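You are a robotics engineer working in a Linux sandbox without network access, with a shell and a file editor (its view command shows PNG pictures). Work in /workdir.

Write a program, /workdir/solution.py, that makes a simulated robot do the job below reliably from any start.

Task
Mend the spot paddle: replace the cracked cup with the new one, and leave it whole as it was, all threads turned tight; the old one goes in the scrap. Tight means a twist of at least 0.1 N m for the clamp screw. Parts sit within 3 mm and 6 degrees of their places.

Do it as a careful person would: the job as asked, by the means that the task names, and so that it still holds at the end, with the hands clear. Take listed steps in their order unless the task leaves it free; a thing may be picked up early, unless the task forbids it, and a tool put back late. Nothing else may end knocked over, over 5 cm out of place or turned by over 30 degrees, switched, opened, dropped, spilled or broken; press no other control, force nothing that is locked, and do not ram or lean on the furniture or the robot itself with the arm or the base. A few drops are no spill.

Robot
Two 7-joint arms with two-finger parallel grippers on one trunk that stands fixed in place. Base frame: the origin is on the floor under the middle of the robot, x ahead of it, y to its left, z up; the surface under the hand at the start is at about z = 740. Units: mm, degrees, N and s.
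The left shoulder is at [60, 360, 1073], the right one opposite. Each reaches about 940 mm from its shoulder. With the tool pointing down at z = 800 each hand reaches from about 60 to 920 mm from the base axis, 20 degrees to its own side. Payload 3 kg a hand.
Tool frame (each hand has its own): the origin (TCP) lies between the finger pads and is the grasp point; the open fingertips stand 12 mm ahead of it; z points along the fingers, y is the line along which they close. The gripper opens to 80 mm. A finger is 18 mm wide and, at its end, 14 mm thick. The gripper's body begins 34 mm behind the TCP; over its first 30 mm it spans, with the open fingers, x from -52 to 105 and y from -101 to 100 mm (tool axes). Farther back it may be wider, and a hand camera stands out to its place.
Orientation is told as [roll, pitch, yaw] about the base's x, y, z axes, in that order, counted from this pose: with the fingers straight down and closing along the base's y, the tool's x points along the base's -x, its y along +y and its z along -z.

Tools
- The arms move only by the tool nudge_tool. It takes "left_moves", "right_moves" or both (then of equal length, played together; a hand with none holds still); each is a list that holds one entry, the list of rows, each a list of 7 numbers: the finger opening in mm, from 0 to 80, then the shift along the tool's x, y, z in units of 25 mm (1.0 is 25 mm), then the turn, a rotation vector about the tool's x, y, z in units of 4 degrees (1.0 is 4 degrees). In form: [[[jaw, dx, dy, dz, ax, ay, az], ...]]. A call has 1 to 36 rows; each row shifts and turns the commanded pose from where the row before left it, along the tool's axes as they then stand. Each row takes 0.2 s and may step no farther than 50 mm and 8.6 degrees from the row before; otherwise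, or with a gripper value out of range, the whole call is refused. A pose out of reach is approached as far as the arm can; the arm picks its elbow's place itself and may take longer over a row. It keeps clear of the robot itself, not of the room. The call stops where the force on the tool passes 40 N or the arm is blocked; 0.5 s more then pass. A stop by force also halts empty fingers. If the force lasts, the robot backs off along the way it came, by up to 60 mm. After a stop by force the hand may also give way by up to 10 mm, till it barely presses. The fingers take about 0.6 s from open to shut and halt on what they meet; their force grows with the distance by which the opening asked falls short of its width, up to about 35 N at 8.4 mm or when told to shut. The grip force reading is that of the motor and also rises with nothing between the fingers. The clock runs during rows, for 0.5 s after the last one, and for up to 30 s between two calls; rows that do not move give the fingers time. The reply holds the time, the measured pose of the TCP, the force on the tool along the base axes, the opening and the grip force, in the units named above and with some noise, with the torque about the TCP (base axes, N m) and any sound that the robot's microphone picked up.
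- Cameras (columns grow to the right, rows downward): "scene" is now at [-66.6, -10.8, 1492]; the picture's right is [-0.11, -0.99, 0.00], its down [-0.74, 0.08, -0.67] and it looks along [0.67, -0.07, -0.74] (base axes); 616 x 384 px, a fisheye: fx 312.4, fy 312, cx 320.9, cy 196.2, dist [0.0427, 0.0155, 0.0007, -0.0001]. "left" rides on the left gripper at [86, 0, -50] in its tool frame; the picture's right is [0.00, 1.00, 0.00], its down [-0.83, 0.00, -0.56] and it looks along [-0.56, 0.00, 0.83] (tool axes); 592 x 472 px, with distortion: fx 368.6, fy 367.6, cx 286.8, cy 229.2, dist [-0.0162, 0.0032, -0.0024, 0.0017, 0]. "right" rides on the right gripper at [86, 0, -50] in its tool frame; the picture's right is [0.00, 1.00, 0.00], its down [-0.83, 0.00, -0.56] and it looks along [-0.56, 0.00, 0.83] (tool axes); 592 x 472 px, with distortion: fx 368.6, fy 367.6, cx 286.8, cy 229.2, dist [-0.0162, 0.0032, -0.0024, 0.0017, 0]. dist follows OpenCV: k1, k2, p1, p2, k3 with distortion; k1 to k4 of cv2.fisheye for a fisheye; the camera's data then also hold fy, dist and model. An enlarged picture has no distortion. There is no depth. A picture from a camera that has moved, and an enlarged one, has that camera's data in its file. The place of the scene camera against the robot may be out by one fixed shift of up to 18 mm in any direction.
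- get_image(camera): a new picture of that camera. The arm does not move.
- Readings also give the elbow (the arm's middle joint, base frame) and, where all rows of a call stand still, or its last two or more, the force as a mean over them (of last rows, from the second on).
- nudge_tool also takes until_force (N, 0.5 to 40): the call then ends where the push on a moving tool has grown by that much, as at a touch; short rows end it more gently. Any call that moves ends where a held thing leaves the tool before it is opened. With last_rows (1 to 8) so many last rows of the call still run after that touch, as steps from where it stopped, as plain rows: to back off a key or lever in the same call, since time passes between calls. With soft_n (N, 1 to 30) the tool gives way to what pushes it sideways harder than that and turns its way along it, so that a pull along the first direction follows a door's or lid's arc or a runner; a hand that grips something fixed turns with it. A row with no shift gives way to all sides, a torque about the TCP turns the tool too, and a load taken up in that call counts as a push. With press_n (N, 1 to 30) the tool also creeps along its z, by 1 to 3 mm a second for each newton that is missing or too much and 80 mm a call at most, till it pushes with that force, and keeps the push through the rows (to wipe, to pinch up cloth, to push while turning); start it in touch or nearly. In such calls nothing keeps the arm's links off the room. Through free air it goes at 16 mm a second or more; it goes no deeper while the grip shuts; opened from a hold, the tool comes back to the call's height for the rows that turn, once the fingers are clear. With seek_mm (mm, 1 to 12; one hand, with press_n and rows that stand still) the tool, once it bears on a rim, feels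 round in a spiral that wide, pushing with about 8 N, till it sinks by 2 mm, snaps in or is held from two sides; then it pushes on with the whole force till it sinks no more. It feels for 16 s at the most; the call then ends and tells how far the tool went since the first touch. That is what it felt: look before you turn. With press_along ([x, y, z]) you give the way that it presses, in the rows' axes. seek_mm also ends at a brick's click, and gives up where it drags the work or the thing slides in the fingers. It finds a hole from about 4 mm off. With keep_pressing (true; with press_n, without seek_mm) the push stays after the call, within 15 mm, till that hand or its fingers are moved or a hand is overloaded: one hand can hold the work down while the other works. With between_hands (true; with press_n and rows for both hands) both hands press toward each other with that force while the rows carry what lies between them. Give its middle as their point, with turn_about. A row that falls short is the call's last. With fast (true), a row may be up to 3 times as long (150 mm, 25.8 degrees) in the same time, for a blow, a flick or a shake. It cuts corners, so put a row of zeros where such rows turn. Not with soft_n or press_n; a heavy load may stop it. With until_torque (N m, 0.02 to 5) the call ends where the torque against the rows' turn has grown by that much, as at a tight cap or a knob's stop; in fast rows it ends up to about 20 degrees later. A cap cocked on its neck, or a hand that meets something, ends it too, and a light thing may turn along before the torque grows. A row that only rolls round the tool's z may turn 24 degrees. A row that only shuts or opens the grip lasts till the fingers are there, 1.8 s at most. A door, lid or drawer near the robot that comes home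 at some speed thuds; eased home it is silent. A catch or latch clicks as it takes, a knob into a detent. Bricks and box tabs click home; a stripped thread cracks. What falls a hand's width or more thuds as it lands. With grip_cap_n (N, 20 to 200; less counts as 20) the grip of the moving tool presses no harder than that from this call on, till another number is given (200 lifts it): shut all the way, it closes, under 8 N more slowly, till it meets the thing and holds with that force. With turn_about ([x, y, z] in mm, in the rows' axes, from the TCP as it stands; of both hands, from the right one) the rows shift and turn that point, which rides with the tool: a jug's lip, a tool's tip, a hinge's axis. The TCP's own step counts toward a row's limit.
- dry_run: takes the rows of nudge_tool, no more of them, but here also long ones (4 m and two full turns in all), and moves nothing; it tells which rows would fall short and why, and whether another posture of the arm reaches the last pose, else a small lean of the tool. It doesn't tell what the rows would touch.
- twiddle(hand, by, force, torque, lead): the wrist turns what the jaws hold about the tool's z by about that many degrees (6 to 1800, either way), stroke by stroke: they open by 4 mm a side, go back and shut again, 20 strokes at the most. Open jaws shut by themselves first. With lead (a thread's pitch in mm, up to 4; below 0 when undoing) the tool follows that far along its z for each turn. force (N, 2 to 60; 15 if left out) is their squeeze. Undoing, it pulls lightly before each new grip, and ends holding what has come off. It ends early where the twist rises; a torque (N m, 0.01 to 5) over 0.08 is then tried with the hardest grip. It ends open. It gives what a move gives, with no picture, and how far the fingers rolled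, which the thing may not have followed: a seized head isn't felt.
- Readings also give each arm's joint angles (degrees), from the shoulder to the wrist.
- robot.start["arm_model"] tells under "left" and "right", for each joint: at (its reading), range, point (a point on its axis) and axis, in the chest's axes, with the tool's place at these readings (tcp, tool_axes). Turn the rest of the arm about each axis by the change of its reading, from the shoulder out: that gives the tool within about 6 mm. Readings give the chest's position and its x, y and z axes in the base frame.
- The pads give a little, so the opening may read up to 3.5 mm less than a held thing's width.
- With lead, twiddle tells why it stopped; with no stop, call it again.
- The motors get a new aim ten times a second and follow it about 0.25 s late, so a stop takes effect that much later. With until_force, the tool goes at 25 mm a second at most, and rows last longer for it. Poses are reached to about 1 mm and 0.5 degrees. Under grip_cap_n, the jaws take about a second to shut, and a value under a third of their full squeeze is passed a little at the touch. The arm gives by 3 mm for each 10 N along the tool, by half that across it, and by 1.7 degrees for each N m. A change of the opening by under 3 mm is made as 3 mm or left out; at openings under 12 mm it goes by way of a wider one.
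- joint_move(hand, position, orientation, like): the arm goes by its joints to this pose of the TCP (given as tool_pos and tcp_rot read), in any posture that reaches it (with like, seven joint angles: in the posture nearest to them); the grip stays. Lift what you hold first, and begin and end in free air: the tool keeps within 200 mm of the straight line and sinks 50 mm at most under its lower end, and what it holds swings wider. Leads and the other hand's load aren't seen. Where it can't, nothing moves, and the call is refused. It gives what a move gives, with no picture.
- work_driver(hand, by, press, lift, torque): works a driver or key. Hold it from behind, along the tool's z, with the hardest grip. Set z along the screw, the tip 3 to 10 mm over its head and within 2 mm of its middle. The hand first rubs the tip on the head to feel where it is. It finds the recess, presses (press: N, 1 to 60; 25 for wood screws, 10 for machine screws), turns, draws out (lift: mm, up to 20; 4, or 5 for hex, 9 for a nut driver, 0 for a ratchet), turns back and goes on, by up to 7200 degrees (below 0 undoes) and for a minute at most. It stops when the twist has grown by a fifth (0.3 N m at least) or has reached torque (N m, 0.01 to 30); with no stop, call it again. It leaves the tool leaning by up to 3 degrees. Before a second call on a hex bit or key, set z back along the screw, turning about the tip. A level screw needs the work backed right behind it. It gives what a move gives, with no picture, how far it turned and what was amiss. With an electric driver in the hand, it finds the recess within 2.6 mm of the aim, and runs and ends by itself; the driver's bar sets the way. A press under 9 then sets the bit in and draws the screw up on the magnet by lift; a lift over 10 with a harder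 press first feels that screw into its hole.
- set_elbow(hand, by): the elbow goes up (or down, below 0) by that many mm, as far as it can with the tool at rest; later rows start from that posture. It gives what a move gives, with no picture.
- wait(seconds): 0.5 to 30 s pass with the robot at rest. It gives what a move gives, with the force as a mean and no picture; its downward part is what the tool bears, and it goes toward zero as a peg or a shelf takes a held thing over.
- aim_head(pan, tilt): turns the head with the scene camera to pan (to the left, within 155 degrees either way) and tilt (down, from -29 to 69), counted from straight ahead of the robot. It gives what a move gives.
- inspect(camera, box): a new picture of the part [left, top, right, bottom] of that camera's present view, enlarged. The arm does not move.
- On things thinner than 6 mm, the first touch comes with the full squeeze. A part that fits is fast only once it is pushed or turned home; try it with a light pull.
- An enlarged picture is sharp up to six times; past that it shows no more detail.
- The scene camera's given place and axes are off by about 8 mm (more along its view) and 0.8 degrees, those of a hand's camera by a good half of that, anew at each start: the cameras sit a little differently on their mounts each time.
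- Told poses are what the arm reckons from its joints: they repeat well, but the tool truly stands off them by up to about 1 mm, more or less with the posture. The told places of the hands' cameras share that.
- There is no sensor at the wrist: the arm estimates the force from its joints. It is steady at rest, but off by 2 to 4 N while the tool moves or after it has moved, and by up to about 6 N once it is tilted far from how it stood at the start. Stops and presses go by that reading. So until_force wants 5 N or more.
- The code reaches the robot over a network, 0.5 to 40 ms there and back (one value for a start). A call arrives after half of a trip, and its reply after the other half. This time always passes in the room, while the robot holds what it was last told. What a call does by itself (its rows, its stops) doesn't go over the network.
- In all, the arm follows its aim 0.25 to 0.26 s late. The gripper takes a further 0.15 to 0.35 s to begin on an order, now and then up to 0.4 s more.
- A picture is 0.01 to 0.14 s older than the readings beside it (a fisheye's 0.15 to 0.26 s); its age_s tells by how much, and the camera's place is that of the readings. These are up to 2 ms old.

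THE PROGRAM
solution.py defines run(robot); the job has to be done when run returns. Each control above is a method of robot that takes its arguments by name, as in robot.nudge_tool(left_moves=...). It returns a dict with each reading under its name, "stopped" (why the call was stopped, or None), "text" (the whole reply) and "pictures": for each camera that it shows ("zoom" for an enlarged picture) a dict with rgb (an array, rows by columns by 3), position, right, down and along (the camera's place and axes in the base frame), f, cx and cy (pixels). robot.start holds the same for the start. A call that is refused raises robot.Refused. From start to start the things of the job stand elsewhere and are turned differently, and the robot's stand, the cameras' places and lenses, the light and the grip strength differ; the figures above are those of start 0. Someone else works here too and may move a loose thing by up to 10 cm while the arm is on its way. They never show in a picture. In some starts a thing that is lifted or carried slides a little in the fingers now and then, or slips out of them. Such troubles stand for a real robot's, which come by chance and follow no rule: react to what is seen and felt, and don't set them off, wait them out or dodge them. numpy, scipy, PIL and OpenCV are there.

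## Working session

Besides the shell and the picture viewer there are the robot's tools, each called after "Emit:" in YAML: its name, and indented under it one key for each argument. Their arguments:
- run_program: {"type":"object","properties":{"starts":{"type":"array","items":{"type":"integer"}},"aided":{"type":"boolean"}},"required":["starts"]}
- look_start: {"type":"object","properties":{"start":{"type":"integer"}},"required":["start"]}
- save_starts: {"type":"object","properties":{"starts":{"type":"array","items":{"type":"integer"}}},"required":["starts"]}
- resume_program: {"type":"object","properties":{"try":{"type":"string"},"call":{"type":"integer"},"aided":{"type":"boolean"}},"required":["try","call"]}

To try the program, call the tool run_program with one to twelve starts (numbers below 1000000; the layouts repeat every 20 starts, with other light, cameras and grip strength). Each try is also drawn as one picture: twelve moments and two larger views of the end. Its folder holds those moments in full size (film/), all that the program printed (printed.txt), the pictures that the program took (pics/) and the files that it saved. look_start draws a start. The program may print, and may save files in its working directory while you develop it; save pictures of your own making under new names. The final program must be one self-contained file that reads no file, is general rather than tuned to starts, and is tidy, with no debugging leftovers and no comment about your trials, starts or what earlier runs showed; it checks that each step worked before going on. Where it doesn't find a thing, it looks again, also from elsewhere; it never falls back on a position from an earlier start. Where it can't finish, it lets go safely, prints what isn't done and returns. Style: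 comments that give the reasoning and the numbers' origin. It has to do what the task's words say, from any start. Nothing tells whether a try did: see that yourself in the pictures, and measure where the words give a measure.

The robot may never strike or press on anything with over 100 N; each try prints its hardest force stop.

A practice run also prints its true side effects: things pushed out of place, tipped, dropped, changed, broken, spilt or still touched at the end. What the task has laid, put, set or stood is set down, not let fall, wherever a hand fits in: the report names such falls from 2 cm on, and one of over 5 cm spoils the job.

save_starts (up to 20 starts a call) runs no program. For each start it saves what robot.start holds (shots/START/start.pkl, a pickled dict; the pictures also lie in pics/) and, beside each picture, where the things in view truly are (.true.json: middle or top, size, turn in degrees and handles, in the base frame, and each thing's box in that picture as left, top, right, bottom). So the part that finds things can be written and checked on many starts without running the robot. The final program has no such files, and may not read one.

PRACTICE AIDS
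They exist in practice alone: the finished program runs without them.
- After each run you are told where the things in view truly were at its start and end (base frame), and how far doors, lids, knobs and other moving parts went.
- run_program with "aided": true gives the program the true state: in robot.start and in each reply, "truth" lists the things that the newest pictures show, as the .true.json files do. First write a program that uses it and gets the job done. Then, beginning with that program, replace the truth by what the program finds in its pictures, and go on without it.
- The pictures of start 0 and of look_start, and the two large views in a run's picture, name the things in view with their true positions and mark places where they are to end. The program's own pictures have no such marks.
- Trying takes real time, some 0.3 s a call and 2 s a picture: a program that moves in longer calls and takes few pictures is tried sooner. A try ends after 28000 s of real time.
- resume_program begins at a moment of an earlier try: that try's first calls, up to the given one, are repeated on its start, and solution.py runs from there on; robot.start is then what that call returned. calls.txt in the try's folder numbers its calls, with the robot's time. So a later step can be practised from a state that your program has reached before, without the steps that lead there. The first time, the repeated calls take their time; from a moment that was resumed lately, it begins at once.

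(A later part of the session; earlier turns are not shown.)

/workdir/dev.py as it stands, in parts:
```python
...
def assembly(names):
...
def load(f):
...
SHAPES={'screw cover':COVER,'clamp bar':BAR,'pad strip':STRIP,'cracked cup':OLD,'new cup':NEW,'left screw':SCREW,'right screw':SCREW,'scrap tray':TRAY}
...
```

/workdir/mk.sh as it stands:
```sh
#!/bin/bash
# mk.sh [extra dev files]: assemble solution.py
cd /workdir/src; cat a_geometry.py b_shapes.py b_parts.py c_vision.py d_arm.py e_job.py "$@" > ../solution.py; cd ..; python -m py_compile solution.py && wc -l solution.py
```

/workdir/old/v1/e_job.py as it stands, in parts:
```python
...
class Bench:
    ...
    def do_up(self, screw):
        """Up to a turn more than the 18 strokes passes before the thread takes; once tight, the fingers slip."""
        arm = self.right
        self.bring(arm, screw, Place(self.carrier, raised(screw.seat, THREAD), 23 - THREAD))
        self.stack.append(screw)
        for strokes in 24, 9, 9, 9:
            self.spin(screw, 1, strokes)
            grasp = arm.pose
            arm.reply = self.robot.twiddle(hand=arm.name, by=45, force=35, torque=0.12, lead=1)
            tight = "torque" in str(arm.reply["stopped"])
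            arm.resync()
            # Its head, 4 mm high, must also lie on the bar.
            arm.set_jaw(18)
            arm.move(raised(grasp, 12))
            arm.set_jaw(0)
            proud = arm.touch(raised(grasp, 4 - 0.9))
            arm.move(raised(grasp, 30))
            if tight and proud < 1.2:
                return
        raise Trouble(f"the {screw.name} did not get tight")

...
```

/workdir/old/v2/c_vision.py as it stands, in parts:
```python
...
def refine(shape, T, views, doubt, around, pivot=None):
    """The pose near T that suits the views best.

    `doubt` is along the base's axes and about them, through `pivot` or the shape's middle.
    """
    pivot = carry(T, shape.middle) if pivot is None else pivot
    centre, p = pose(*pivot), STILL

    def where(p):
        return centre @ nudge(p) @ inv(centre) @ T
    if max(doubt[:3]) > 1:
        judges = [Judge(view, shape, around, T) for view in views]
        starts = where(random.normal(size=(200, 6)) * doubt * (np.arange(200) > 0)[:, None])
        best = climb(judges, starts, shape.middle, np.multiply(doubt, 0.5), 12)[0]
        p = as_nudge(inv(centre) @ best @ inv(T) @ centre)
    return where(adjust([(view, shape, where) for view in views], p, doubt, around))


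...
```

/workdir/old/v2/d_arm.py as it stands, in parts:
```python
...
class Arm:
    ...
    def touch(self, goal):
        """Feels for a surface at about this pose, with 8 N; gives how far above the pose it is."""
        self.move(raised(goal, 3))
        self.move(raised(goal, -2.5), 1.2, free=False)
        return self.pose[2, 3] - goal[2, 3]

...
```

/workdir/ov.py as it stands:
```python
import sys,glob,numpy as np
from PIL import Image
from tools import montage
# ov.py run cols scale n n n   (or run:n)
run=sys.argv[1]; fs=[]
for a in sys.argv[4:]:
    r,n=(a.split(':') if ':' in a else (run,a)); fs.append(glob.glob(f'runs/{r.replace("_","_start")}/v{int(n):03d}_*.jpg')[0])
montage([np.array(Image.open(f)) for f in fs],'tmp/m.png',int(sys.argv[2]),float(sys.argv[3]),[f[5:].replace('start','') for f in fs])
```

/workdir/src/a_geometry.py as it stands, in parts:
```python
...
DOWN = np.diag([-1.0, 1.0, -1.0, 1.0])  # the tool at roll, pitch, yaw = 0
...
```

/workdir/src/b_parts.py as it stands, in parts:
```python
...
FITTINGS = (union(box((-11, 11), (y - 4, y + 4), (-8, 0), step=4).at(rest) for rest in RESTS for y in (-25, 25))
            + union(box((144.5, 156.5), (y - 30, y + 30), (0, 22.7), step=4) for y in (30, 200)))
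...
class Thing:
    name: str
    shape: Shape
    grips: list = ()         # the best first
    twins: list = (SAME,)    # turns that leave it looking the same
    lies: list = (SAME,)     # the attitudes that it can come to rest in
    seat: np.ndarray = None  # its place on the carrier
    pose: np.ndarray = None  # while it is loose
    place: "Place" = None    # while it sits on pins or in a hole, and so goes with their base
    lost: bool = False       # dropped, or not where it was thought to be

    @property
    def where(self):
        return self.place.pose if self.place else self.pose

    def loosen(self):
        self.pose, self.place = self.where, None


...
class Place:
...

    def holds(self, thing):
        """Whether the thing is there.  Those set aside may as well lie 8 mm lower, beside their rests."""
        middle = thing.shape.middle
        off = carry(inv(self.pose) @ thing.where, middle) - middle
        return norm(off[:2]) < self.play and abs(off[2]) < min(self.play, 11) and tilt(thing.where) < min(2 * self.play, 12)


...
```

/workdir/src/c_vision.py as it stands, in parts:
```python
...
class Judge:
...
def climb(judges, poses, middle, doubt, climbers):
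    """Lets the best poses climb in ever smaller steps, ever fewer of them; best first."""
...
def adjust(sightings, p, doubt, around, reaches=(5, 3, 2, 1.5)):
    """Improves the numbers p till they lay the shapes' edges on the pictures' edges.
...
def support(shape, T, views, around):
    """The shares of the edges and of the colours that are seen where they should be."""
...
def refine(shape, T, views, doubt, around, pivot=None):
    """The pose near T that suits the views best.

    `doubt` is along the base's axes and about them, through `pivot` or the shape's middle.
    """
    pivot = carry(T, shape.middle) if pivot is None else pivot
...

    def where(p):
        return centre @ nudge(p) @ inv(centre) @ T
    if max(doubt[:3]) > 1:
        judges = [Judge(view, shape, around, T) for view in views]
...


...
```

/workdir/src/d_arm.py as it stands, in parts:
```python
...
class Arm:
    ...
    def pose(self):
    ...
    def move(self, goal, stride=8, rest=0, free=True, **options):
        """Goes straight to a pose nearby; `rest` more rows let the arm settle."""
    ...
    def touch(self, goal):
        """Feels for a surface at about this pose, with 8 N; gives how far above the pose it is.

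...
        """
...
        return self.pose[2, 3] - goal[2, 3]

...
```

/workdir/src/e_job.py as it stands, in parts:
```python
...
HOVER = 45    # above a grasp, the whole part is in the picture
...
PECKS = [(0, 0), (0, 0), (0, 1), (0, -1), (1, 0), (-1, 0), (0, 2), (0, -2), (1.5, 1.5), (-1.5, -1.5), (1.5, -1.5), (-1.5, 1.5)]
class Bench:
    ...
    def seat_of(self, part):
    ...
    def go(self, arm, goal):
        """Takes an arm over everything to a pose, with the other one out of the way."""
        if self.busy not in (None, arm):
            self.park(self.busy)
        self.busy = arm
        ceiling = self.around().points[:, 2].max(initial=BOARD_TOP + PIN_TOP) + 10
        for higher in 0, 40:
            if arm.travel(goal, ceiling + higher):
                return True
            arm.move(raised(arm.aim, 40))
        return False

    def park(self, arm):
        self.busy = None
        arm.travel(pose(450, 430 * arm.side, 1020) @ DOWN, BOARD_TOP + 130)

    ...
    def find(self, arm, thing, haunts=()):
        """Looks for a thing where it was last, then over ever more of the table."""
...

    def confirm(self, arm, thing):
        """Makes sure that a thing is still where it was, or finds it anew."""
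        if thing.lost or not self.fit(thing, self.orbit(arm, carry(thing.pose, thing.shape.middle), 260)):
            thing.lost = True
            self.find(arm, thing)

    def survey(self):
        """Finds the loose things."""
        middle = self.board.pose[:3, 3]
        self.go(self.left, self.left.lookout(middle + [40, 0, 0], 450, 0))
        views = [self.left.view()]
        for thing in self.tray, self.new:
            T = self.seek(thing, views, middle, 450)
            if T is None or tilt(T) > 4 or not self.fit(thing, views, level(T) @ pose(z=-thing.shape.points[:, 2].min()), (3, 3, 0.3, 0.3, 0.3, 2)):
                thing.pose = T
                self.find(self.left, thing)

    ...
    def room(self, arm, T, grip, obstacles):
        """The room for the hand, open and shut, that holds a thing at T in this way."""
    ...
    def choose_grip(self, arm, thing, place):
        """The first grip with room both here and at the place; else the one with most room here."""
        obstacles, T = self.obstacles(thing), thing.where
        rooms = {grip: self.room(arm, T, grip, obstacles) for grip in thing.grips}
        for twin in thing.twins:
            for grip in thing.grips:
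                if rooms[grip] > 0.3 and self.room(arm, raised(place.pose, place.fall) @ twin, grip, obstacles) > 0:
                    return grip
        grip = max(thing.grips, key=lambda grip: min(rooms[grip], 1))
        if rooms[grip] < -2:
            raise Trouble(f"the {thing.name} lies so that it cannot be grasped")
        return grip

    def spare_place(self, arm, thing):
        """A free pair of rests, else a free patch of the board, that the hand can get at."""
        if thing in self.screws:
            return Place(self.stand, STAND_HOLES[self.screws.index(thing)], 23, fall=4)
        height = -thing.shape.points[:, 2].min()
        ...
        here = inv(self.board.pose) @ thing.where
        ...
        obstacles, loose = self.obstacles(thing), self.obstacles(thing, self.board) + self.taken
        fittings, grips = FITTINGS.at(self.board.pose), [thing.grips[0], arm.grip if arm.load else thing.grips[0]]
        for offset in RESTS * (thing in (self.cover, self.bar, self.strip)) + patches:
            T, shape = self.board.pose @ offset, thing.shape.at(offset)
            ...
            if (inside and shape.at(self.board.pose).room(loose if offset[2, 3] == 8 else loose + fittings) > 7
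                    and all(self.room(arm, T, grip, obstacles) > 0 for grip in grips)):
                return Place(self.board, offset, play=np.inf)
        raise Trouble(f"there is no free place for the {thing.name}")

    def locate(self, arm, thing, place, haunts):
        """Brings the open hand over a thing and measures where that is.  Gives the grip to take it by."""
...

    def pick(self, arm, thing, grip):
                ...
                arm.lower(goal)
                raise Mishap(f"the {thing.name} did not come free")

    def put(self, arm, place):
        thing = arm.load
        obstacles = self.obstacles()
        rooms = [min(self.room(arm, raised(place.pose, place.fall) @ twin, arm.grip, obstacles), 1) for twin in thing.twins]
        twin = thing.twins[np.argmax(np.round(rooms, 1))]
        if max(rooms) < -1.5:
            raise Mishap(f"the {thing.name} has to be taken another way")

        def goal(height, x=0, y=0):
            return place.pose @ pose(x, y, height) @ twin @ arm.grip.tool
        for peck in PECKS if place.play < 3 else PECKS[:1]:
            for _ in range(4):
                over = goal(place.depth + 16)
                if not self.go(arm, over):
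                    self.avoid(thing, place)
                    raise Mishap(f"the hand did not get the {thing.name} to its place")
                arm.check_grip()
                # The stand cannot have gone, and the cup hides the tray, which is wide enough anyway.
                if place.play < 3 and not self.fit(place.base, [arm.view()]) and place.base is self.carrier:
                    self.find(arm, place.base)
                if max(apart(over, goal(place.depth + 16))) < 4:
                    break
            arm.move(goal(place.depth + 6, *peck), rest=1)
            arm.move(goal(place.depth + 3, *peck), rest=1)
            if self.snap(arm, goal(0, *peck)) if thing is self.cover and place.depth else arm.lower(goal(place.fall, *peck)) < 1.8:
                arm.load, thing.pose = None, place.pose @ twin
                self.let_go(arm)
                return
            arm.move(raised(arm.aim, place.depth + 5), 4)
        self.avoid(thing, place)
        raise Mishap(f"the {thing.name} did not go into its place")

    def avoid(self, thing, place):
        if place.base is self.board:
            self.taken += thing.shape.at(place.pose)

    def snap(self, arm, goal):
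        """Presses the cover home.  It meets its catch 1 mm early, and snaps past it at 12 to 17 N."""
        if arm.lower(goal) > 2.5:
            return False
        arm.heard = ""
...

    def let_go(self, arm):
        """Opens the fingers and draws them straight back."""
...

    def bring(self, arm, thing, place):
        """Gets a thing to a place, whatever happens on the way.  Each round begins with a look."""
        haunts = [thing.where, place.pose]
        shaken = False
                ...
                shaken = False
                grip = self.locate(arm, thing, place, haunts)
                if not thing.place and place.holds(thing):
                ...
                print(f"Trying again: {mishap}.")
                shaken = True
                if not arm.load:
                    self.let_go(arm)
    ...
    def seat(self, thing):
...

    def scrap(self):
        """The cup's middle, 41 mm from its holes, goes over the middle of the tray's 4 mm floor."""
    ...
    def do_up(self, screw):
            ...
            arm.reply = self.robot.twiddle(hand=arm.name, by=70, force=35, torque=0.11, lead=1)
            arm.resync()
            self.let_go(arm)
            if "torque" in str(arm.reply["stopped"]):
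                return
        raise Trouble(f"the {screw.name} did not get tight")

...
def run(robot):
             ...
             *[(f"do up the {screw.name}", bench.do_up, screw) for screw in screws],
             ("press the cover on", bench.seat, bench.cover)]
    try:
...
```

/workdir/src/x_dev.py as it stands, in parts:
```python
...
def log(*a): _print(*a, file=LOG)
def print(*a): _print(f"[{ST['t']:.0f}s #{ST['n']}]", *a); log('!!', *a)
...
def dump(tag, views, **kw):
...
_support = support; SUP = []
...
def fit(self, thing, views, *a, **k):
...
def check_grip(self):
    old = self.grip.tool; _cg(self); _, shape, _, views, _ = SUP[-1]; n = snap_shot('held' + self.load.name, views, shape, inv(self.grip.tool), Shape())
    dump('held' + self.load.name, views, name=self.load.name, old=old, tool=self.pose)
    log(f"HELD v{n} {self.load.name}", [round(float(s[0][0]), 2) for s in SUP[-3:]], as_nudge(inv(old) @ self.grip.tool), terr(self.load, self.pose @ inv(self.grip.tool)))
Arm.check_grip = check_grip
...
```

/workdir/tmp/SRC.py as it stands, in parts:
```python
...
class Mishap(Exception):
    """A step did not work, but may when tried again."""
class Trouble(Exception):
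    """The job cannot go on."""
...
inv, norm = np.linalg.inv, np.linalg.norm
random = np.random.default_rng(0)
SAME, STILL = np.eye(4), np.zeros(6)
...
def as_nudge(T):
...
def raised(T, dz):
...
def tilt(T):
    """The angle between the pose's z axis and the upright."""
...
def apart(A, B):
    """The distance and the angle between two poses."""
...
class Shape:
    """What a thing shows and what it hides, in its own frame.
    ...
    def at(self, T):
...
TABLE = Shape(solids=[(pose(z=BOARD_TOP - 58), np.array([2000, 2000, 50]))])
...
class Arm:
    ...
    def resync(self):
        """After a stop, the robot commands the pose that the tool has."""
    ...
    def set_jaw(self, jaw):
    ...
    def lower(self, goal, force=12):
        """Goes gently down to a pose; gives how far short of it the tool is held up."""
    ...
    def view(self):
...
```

```bash
cd /workdir && cp -r src old/v2 && python - <<'E'
import re
def sub(f, a, b):
    s = open('src/'+f).read(); assert s.count(a) == 1, (f, a, s.count(a)); open('src/'+f, 'w').write(s.replace(a, b))
sub('c_vision.py', '''    centre, p = pose(*pivot), STILL
''', '''    centre, starts = pose(*pivot), [STILL]
''')
sub('c_vision.py', '''        starts = where(random.normal(size=(200, 6)) * doubt * (np.arange(200) > 0)[:, None])
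        best = climb(judges, starts, shape.middle, np.multiply(doubt, 0.5), 12)[0]
        p = as_nudge(inv(centre) @ best @ inv(T) @ centre)
    return where(adjust([(view, shape, where) for view in views], p, doubt, around))
''', '''        found = climb(judges, where(random.normal(size=(200, 6)) * doubt), shape.middle, np.multiply(doubt, 0.5), 12)
        starts += [as_nudge(inv(centre) @ best @ inv(T) @ centre) for best in found]
    # Walls show two edges 3 mm apart, so only a close look tells the right start from its neighbour.
    found = [where(adjust([(view, shape, where) for view in views], p, doubt, around)) for p in starts]
    return max(found, key=lambda T: support(shape, T, views, around)[0])
''')
sub('d_arm.py', '''        """Feels for a surface at about this pose, with 8 N; gives how far above the pose it is."""
        self.move(raised(goal, 3))
        self.move(raised(goal, -2.5), 1.2, free=False)
''', '''        """Feels for a surface at about this pose, with 8 N; gives how far above the pose it is.

        It creeps at 1.5 mm a second: at four times that, the heavy arm already knocks hard on a fixed thing.
        """
        self.move(raised(goal, 2.5))
        self.move(raised(goal, -2.5), 0.3, free=False)
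''')
E
cat > t12.py <<'E'
# carrier fit with a load in the hand, from the held dumps
from dev import *
import sys
rng=np.random.default_rng(1); out={}
for run in sorted(glob.glob('runs/03[01]_*')+glob.glob('runs/02[89]_*')):
    if not os.path.exists(run+'/log.txt'): continue
    L=[l for l in open(run+'/log.txt') if not l.startswith('  ')]
    for i,l in enumerate(L[:-1]):
        if l.startswith('HELD') and 'carrier' in L[i+1][:20] and L[i+1].startswith('FIT') and 'cup' not in l[:30]:
            n=int(l.split()[1][1:]); f=glob.glob(f'{run}/d{n:03d}_held*.pkl')
            if not f: continue
            d=load(f[0]); name=d['name']
            if 'screw' in name and 'cover' not in name: continue
            v=d['views'][0]; tool=d['tool']; part=SHAPES[name]
            held=refine(part,inv(d['old']),[v],[3,.5,4,1,8,1],Shape(),pivot=np.array([0,0,8]))
            v.pose=tool@v.pose; v.hiding=(v.hiding+part.at(held)).at(tool)
            t=[t for t in d['truth'] if t['name']=='paddle carrier']
            if not t: continue
            C=pose(*t[0]['centre'][:2],748,t[0]['yaw']+90)@pose(28)
            shape=assembly({'pad strip':['new'],'clamp bar':['new','strip'],'screw cover':['new','strip','bar','s1','s2']}[name])
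            res=[]
            for k in range(4):
                T=refine(shape,C@pose(*rng.normal(size=2)*[.7,.7,2,2][k],0,rng.normal()*.4),[v],(3,3,.3,.2,.2,1.5),TABLE)
                res.append((norm((T-C)[:2,3]),support(shape,T,[v],TABLE)[0]))
            print(run[5:],n,name,' '.join(f'{e:.1f}/{s:.2f}' for e,s in res),'<<<' if max(e for e,s in res)>1.6 else '',flush=True)
E
timeout 550 python t12.py
```

```text
028_start123 37 pad strip 0.6/0.87 0.9/0.65 0.6/0.88 0.6/0.87 
028_start123 42 clamp bar 0.3/0.80 0.3/0.80 0.3/0.81 0.3/0.80 
028_start123 69 screw cover 0.0/0.72 0.3/0.72 0.0/0.71 0.3/0.72 
031_start140 39 pad strip 0.1/0.81 0.1/0.81 0.1/0.81 0.1/0.81 
031_start140 41 pad strip 0.3/0.83 0.3/0.83 1.6/0.62 0.3/0.84 <<<
031_start140 43 pad strip 0.2/0.90 0.2/0.90 0.2/0.90 0.2/0.90 
031_start140 45 pad strip 0.5/0.86 0.5/0.91 0.4/0.84 0.5/0.91 
031_start140 47 pad strip 0.7/0.82 0.7/0.82 0.7/0.81 0.7/0.82 
031_start140 49 pad strip 1.8/0.77 0.4/0.78 1.1/0.73 0.5/0.79 <<<
031_start140 51 pad strip 0.9/0.54 0.4/0.54 0.3/0.55 0.6/0.55 
031_start140 53 pad strip 0.8/0.42 0.4/0.43 1.7/0.43 1.8/0.43 <<<
031_start140 55 pad strip 0.3/0.64 0.5/0.63 0.5/0.63 0.5/0.62 
031_start140 57 pad strip 0.7/0.56 0.7/0.56 0.1/0.57 0.7/0.55 
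031_start140 59 pad strip 0.6/0.45 0.9/0.47 0.5/0.48 0.6/0.45 
031_start140 61 pad strip 0.8/0.59 0.9/0.59 0.9/0.58 0.9/0.64 
031_start140 63 pad strip 1.0/0.64 0.9/0.64 1.0/0.65 1.0/0.64 
031_start140 65 pad strip 0.4/0.57 1.2/0.56 0.4/0.56 1.0/0.61 
031_start140 67 pad strip 0.8/0.60 0.8/0.62 1.0/0.62 0.9/0.61 
031_start140 69 pad strip 0.8/0.59 1.0/0.64 1.0/0.64 0.8/0.60 
031_start141 35 pad strip 1.6/0.78 1.2/0.92 1.5/0.80 1.5/0.81 <<<
031_start141 40 clamp bar 0.9/0.85 0.9/0.85 0.9/0.85 0.9/0.85 
031_start142 49 pad strip 0.1/0.76 0.1/0.76 0.3/0.77 0.1/0.76 
031_start142 54 clamp bar 0.2/0.78 0.2/0.84 0.2/0.83 0.2/0.79 
031_start144 36 pad strip 0.3/0.70 3.7/0.65 5.0/0.57 3.7/0.65 <<<
031_start144 38 pad strip 1.1/0.75 1.7/0.80 1.1/0.75 1.1/0.74 <<<
031_start144 40 pad strip 0.9/0.92 0.9/0.92 0.8/0.90 3.3/0.72 <<<
031_start144 42 pad strip 1.3/0.93 1.3/0.93 3.6/0.85 3.6/0.85 <<<
031_start144 44 pad strip 1.0/0.92 1.0/0.90 3.7/0.80 1.0/0.89 <<<
031_start144 46 pad strip 0.8/0.74 0.8/0.73 0.8/0.73 0.8/0.73 
031_start144 48 pad strip 0.9/0.90 0.9/0.89 0.9/0.90 0.9/0.90 
031_start144 53 clamp bar 1.0/0.74 1.0/0.75 1.0/0.75 1.0/0.75 
031_start145 44 pad strip 0.4/0.77 0.4/0.78 0.4/0.78 0.4/0.77 
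031_start145 49 clamp bar 0.9/0.83 0.9/0.83 0.9/0.83 0.9/0.83 
031_start146 35 pad strip 0.9/0.86 0.9/0.86 0.9/0.86 0.9/0.85 
031_start146 40 clamp bar 0.7/0.77 0.7/0.76 0.7/0.76 0.7/0.76 
031_start148 35 pad strip 0.5/0.75 0.5/0.81 3.3/0.64 0.5/0.80 <<<
031_start148 37 pad strip 0.3/0.87 0.3/0.86 0.3/0.87 0.3/0.87 
031_start148 39 pad strip 0.7/0.82 0.7/0.82 0.7/0.82 0.7/0.82 
031_start148 41 pad strip 0.7/0.82 0.6/0.81 0.6/0.81 0.6/0.81 
031_start148 43 pad strip 0.6/0.84 0.6/0.84 0.6/0.84 0.6/0.84 
031_start148 45 pad strip 2.2/0.64 0.2/0.67 0.6/0.71 0.6/0.71 <<<
031_start148 47 pad strip 0.9/0.69 1.2/0.63 1.4/0.67 0.9/0.73 
031_start148 49 pad strip 0.8/0.64 0.8/0.64 0.8/0.61 0.8/0.63 
031_start148 51 pad strip 0.7/0.56 0.7/0.54 0.7/0.55 0.8/0.56 
031_start148 53 pad strip 0.6/0.62 0.5/0.63 0.4/0.64 0.5/0.62 
031_start148 55 pad strip 0.5/0.62 0.5/0.62 0.5/0.64 0.5/0.62 
031_start148 57 pad strip 0.0/0.56 0.3/0.56 0.0/0.56 0.1/0.58 
031_start148 59 pad strip 0.1/0.61 0.2/0.59 0.7/0.62 0.4/0.58 
031_start148 61 pad strip 0.3/0.64 0.6/0.61 0.3/0.65 0.4/0.63 
031_start148 63 pad strip 0.6/0.67 0.4/0.69 0.4/0.74 0.4/0.70 
031_start148 65 pad strip 0.1/0.70 0.3/0.69 0.3/0.71 0.4/0.69 
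031_start148 67 pad strip 0.1/0.67 0.1/0.68 0.1/0.67 0.1/0.67 
031_start152 37 pad strip 0.5/0.78 0.5/0.78 0.5/0.79 0.5/0.78 
031_start152 42 clamp bar 0.1/0.79 0.1/0.79 0.1/0.79 0.1/0.79 
031_start153 35 pad strip 0.3/0.84 0.3/0.82 0.3/0.82 0.3/0.82 
031_start153 40 clamp bar 0.3/0.80 0.3/0.80 0.3/0.80 0.3/0.81 
```

```bash
cd /workdir && python ov.py 031_144 2 1.3 37 43 031_140:40 031_148:36 && grep -v "^  " runs/031_start144/log.txt | grep -A18 "> put left carrier \[ 0.  0. 44" | cut -c1-150
```

```text
> put left carrier [ 0.  0. 44.  0.  0.  0.]
HELD v36 pad strip [0.97, 0.96, 0.96] [ 0.1  0.2 -0.1 -0.  -0.1 -0.4] ERR [-0.6  0.2  0.6] yaw -0.1 tilt 0/0
FIT v37 carrier True 0.55 0.92 at [ 500.6 -103.6  747.9   -0.     0.    -0.1] moved [-3.  -3.8 -0.5 -0.   0.1 -0.3] ERR [-3.4 -3.5 -0.5] yaw -0.1 tilt
HELD v38 pad strip [0.95, 0.95, 0.95] [ 0.1  0.  -0.   0.  -0.  -0. ] ERR [-1.   0.4  0.2] yaw -0.1 tilt 0/0
FIT v39 carrier True 0.56 0.77 at [ 502.7 -103.1  747.9    0.1    0.    -0.2] moved [ 2.1  0.5  0.   0.1 -0.  -0.1] ERR [-1.3 -3.  -0.5] yaw -0.2 tilt
HELD v40 pad strip [0.13, 0.69, 0.71] [  3.5   0.2   1.5   0.3 -19.7   0.8] ERR [-0.8 -1.1 -0.6] yaw -0.5 tilt 19/20
FIT v41 carrier True 0.67 0.78 at [ 503.2 -103.4  748.     0.     0.    -0.1] moved [ 0.5 -0.3  0.1 -0.1  0.   0.1] ERR [-0.8 -3.4 -0.5] yaw -0.1 tilt
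HELD v42 pad strip [0.91, 0.84, 0.83] [-0.6 -0.1  0.1  0.1 -0.3  0.2] ERR [-0.9  0.3  0.3] yaw -0.2 tilt 0/1
FIT v43 carrier True 0.80 1.00 at [500.4 -99.8 748.1  -0.1   0.   -0. ] moved [-2.8  3.7  0.1 -0.1  0.   0.1] ERR [-3.6  0.3 -0.4] yaw -0.0 tilt 0/0
HELD v44 pad strip [0.89, 0.89, 0.88] [-0.1 -0.  -0.  -0.  -0.   0. ] ERR [-1.   0.4 -0.1] yaw -0.2 tilt 0/1
FIT v45 carrier True 0.85 1.00 at [ 498.5 -100.   748.    -0.     0.     0. ] moved [-1.9 -0.2 -0.   0.   0.   0. ] ERR [-5.5  0.  -0.4] yaw 0.0 tilt 
HELD v46 pad strip [0.34, 0.2, 0.24] [-0.7 -0.3 -2.7 -0.3  3.2 -1. ] ERR [  0.6   0.2 -17. ] yaw -1.3 tilt 4/14
FIT v47 carrier True 0.86 1.00 at [ 503.2 -100.1  747.9    0.     0.1   -0. ] moved [ 4.7 -0.1 -0.2  0.   0.1 -0. ] ERR [-0.8 -0.1 -0.5] yaw -0.0 tilt
HELD v48 pad strip [0.33, 0.12, 0.24] [-0.6  0.3 -1.8  0.2  1.7  0.9] ERR [ -1.    0.4 -20.3] yaw 0.0 tilt 2/18
FIT v49 carrier True 0.83 1.00 at [ 503.1 -100.4  748.    -0.     0.1   -0.1] moved [-0.  -0.4  0.1 -0.  -0.  -0. ] ERR [-0.8 -0.4 -0.4] yaw -0.1 tilt
FIT v50 pad strip True 0.95 1.00 at [502.6 -99.9 792.    0.1   0.1   1.2] moved [-0.6  0.5  0.   0.1 -0.   1.3] ERR [-1.4  0.1  0.5] yaw 0.2 tilt 0/0
FIT v51 carrier True 0.75 0.64 at [ 502.6 -100.4  748.1   -0.     0.     0.8] moved [-0.5  0.   0.1  0.  -0.   0.8] ERR [-1.4 -0.8 -0.4] yaw 0.8 tilt 
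> bring left clamp bar carrier [ 0.  0. 49.  0.  0.  0.]
FIT v52 clamp bar True 0.96 0.86 at [469.1  90.1 755.8  -0.1   0.    0.1] moved [-0.2  0.3 -0.1  0.   0.  -0. ] ERR [-0.9  0.1  0.3] yaw 0.1 tilt 0/0
```

View /workdir/tmp/m.png

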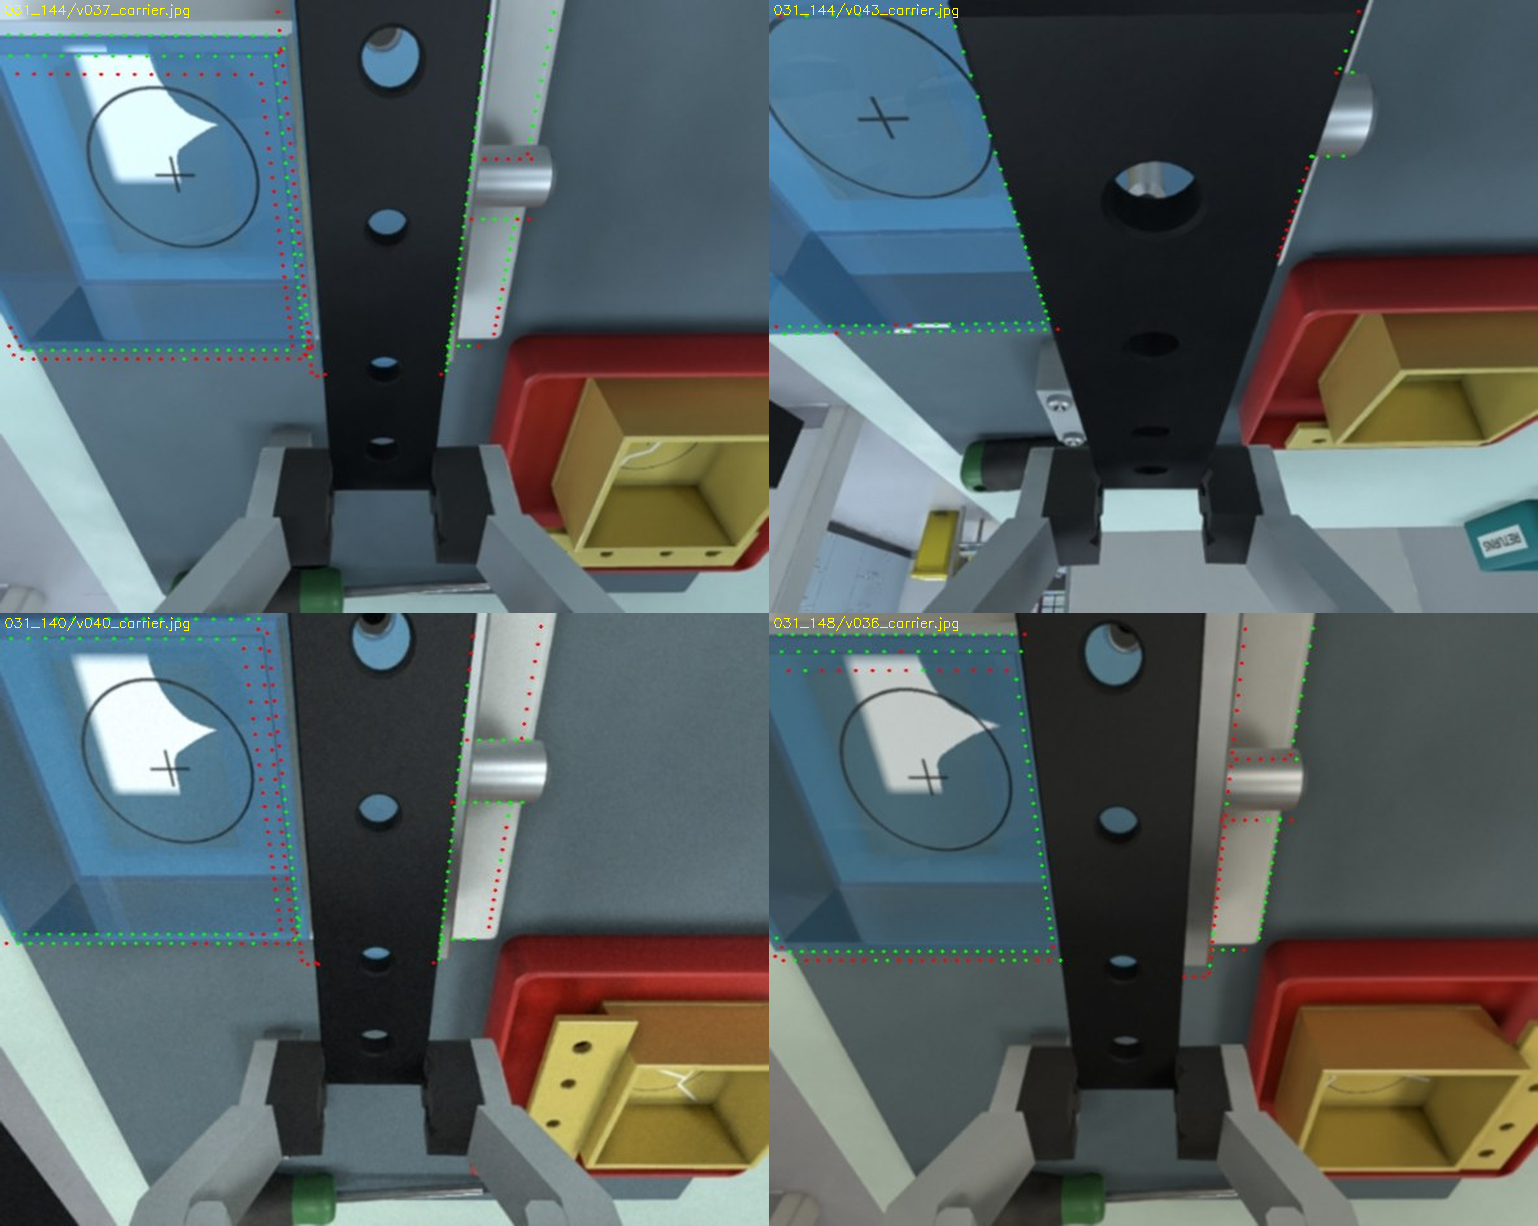

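```bash
cd /workdir && python - <<'E'
s = open('src/e_job.py').read()
def sub(a, b):
    global s
    assert s.count(a) == 1, (a, s.count(a)); s = s.replace(a, b)
def between(a, b, new):
    global s
    i = s.index(a); j = s.index(b, i); s = s[:i] + new + s[j:]

sub('''        self.busy = arm
        ceiling =''', '''        self.busy = arm
        # Each hand spans 200 mm, and a load sticks out beyond that.
        if norm((self.left.aim if arm is self.right else self.right.aim)[:2, 3] - goal[:2, 3]) < 260:
            return False
        ceiling =''')
sub("pose(450, 430 * arm.side, 1020)", "pose(420, 560 * arm.side, 1050)")
between("    def confirm(self, arm, thing):", "    def survey(self):", "")
sub('''    def spare_place(self, arm, thing):''', '''    def choose_twin(self, arm, thing, grip, place):
        """The way round that leaves the hand most room at the place; 1 mm is enough."""
        obstacles = self.obstacles(thing)
        return max(thing.twins, key=lambda twin: round(min(1, self.room(arm, place.release @ twin, grip, obstacles)), 1))

    def spare_place(self, arm, thing):''')
sub("self.room(arm, raised(place.pose, place.fall) @ twin, grip, obstacles) > 0:", "self.room(arm, place.release @ twin, grip, obstacles) > 0:")
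sub('''        fittings, grips = FITTINGS.at(self.board.pose), [thing.grips[0], arm.grip if arm.load else thing.grips[0]]
''', '''        fittings = FITTINGS.at(self.board.pose)
''')
sub('''                    and all(self.room(arm, T, grip, obstacles) > 0 for grip in grips)):
''', '''                    and self.room(arm, T, thing.grips[0], obstacles) > 0
                    and (not arm.load or self.room(arm, T, arm.grip, obstacles) > -1)):
''')
sub('''    def locate(self, arm, thing, place, haunts):''', '''    def confirm(self, arm, thing, place):
        """Measures a place with the hand still empty, since the thing will hide much of it.

        The hand looks from where it will come with the thing, so that the camera's errors cancel.
        """
        for searched in False, True:
            if place.base.lost:
                self.find(arm, place.base)
            grip = self.choose_grip(arm, thing, place)
            self.go(arm, raised(place.pose, place.depth + HOVER) @ self.choose_twin(arm, thing, grip, place) @ grip.tool)
            place.base.lost = not (self.fit(place.base, [arm.view()]) or searched)
            if not place.base.lost:
                return

    def locate(self, arm, thing, place, haunts):''')
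sub('''                raise Mishap(f"the {thing.name} did not come free")
''', '''                raise Mishap(f"the {thing.name} did not come free")
        arm.heard = ""
''')
between("    def put(self, arm, place):", "    def avoid(self, thing, place):", '''    def put(self, arm, place):
        """Lines the load up over a place and lowers it; where it misses, it is tried a little aside."""
        thing = arm.load
        twin = self.choose_twin(arm, thing, arm.grip, place)
        for peck in PECKS if place.play < 3 else PECKS[:1]:
            self.line_up(arm, place, twin)
            grip = arm.grip.tool
            end = place.pose @ pose(*peck) @ twin @ grip
            for height in 6, 3:
                arm.move(raised(end, place.depth + height), rest=1)
            if place.base is self.carrier and norm(grip[:2, 3]) > 10:
                # Held beside its holes, a part that misses the pins tips in the
                # fingers under less force than the arm can feel.  But it shows.
                arm.lower(raised(end, max(place.depth - 6, place.fall)))
                arm.check_grip()
            if apart(grip, arm.grip.tool)[1] < 2.5 and arm.lower(raised(end, place.fall)) < 1.8:
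                arm.load, thing.pose = None, place.pose @ twin
                return self.let_go(arm)
            arm.move(raised(arm.aim, place.depth + 5), 4)
        self.avoid(thing, place)
        raise Mishap(f"the {thing.name} did not go into its place")

    def line_up(self, arm, place, twin):
        """Brings the load 16 mm over the way in, and measures it and the place till both stay as they are."""
        thing = arm.load

        def over():
            return raised(place.pose, place.depth + 16) @ twin @ arm.grip.tool
        for _ in range(4):
            goal = over()
            # Leaning by 10 degrees, a finger's corner comes down on the part below.
            if (self.room(arm, place.release @ twin, arm.grip, self.obstacles()) < -1.5
                    or place.base is self.carrier and tilt(goal) < 170):
                raise Mishap(f"the {thing.name} has to be taken another way")
            if not self.go(arm, goal):
                self.avoid(thing, place)
                raise Mishap(f"the hand did not get the {thing.name} to its place")
            arm.check_grip()
            # A cup hides all of the carrier, and the other parts too much of it to trust a wide correction.
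            if place.play < 3 and thing is not self.new:
                seen = self.fit(place.base, [arm.view()], place.base.pose, (0.6, 0.6, 0.2, 0.1, 0.1, 0.4))
                if not seen and place.base is self.carrier:
                    raise Mishap("the carrier is not where it was")
            if max(apart(goal, over())) < 4:
                return

''')
between("    def snap(self, arm, goal):", "    def let_go(self, arm):", "")
between("        haunts = [thing.where, place.pose]", "                grip = self.locate(", '''        haunts, doubtful = [thing.where, place.pose], [place]
        for _ in range(10):
            try:
                if arm.load:
                    self.put(arm, self.spare_place(arm, thing))
                if thing.lost:
                    self.find(arm, thing, haunts)
                for other in doubtful:
                    if other.base in (self.carrier, self.tray):
                        self.confirm(arm, thing, other)
                doubtful = []
''')
sub('''                shaken = True
''', '''                doubtful = [place] if place.base is self.carrier else [self.seat_of(thing), place]
''')
sub('''    def scrap(self):''', '''    def close_up(self):
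        """The cover rests on its catch, 1 mm high, and snaps past it at 12 to 20 N.  9 mm of push are 30 N."""
        arm = self.left
        self.seat(self.cover)
        arm.set_jaw(0)
        for y in 0, 25, -25:
            top = self.cover.where @ pose(0, y, 12 + 12, -90) @ DOWN
            if self.go(arm, raised(top, 5)):
                arm.move(raised(top, -9), 0.7, rest=2, free=False)
                arm.move(raised(top, 15), 4)
            if "snap" in arm.heard:
                return
        raise Trouble("the cover did not snap home")

    def scrap(self):''')
sub('''            arm.resync()
            self.let_go(arm)
            if "torque" in str(arm.reply["stopped"]):
                return
''', '''            tight = "torque" in str(arm.reply["stopped"])
            arm.resync()
            self.let_go(arm)
            if tight:
                return
''')
sub('''("press the cover on", bench.seat, bench.cover)''', '''("press the cover on", bench.close_up)''')
open('src/e_job.py', 'w').write(s)
s = open('src/b_parts.py').read()
sub('''    def holds(self, thing):''', '''    @property
    def release(self):
        return raised(self.pose, self.fall)

    def holds(self, thing):''')
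open('src/b_parts.py', 'w').write(s)
s = open('src/x_dev.py').read()
sub("log(f\"HELD v{n} {self.load.name}\", [round(float(s[0][0]), 2) for s in SUP[-3:]],", "log(f\"HELD v{n} {self.load.name}\", round(float(_support(shape, inv(self.grip.tool), views, Shape())[0]), 2),")
sub("    dump('held' + self.load.name, views, name=self.load.name, old=old, tool=self.pose)\n", "    if _support(shape, inv(self.grip.tool), views, Shape())[0] < 0.6: dump('held' + self.load.name, views, name=self.load.name, old=old, tool=self.pose)\n")
open('src/x_dev.py', 'w').write(s)
E
./mk.sh x_dev.py && python -m pyflakes solution.py 2>/dev/null | head; sed -n '/def bring/,/def mouth_of/p' src/e_job.py
```

```text
1386 solution.py
    def bring(self, arm, thing, place):
        """Gets a thing to a place, whatever happens on the way.  Each round begins with a look."""
        haunts, doubtful = [thing.where, place.pose], [place]
        for _ in range(10):
            try:
                if arm.load:
                    self.put(arm, self.spare_place(arm, thing))
                if thing.lost:
                    self.find(arm, thing, haunts)
                for other in doubtful:
                    if other.base in (self.carrier, self.tray):
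                        self.confirm(arm, thing, other)
                doubtful = []
                grip = self.locate(arm, thing, place, haunts)
                if not thing.place and place.holds(thing):
                    thing.place = place if place.play < 3 else None
                    return
                self.pick(arm, thing, grip)
                self.put(arm, place)
            except Mishap as mishap:
                print(f"Trying again: {mishap}.")
                doubtful = [place] if place.base is self.carrier else [self.seat_of(thing), place]
                if not arm.load:
                    self.let_go(arm)
        raise Trouble(f"the {thing.name} could not be put in its place")

    def mouth_of(self, screw):
```

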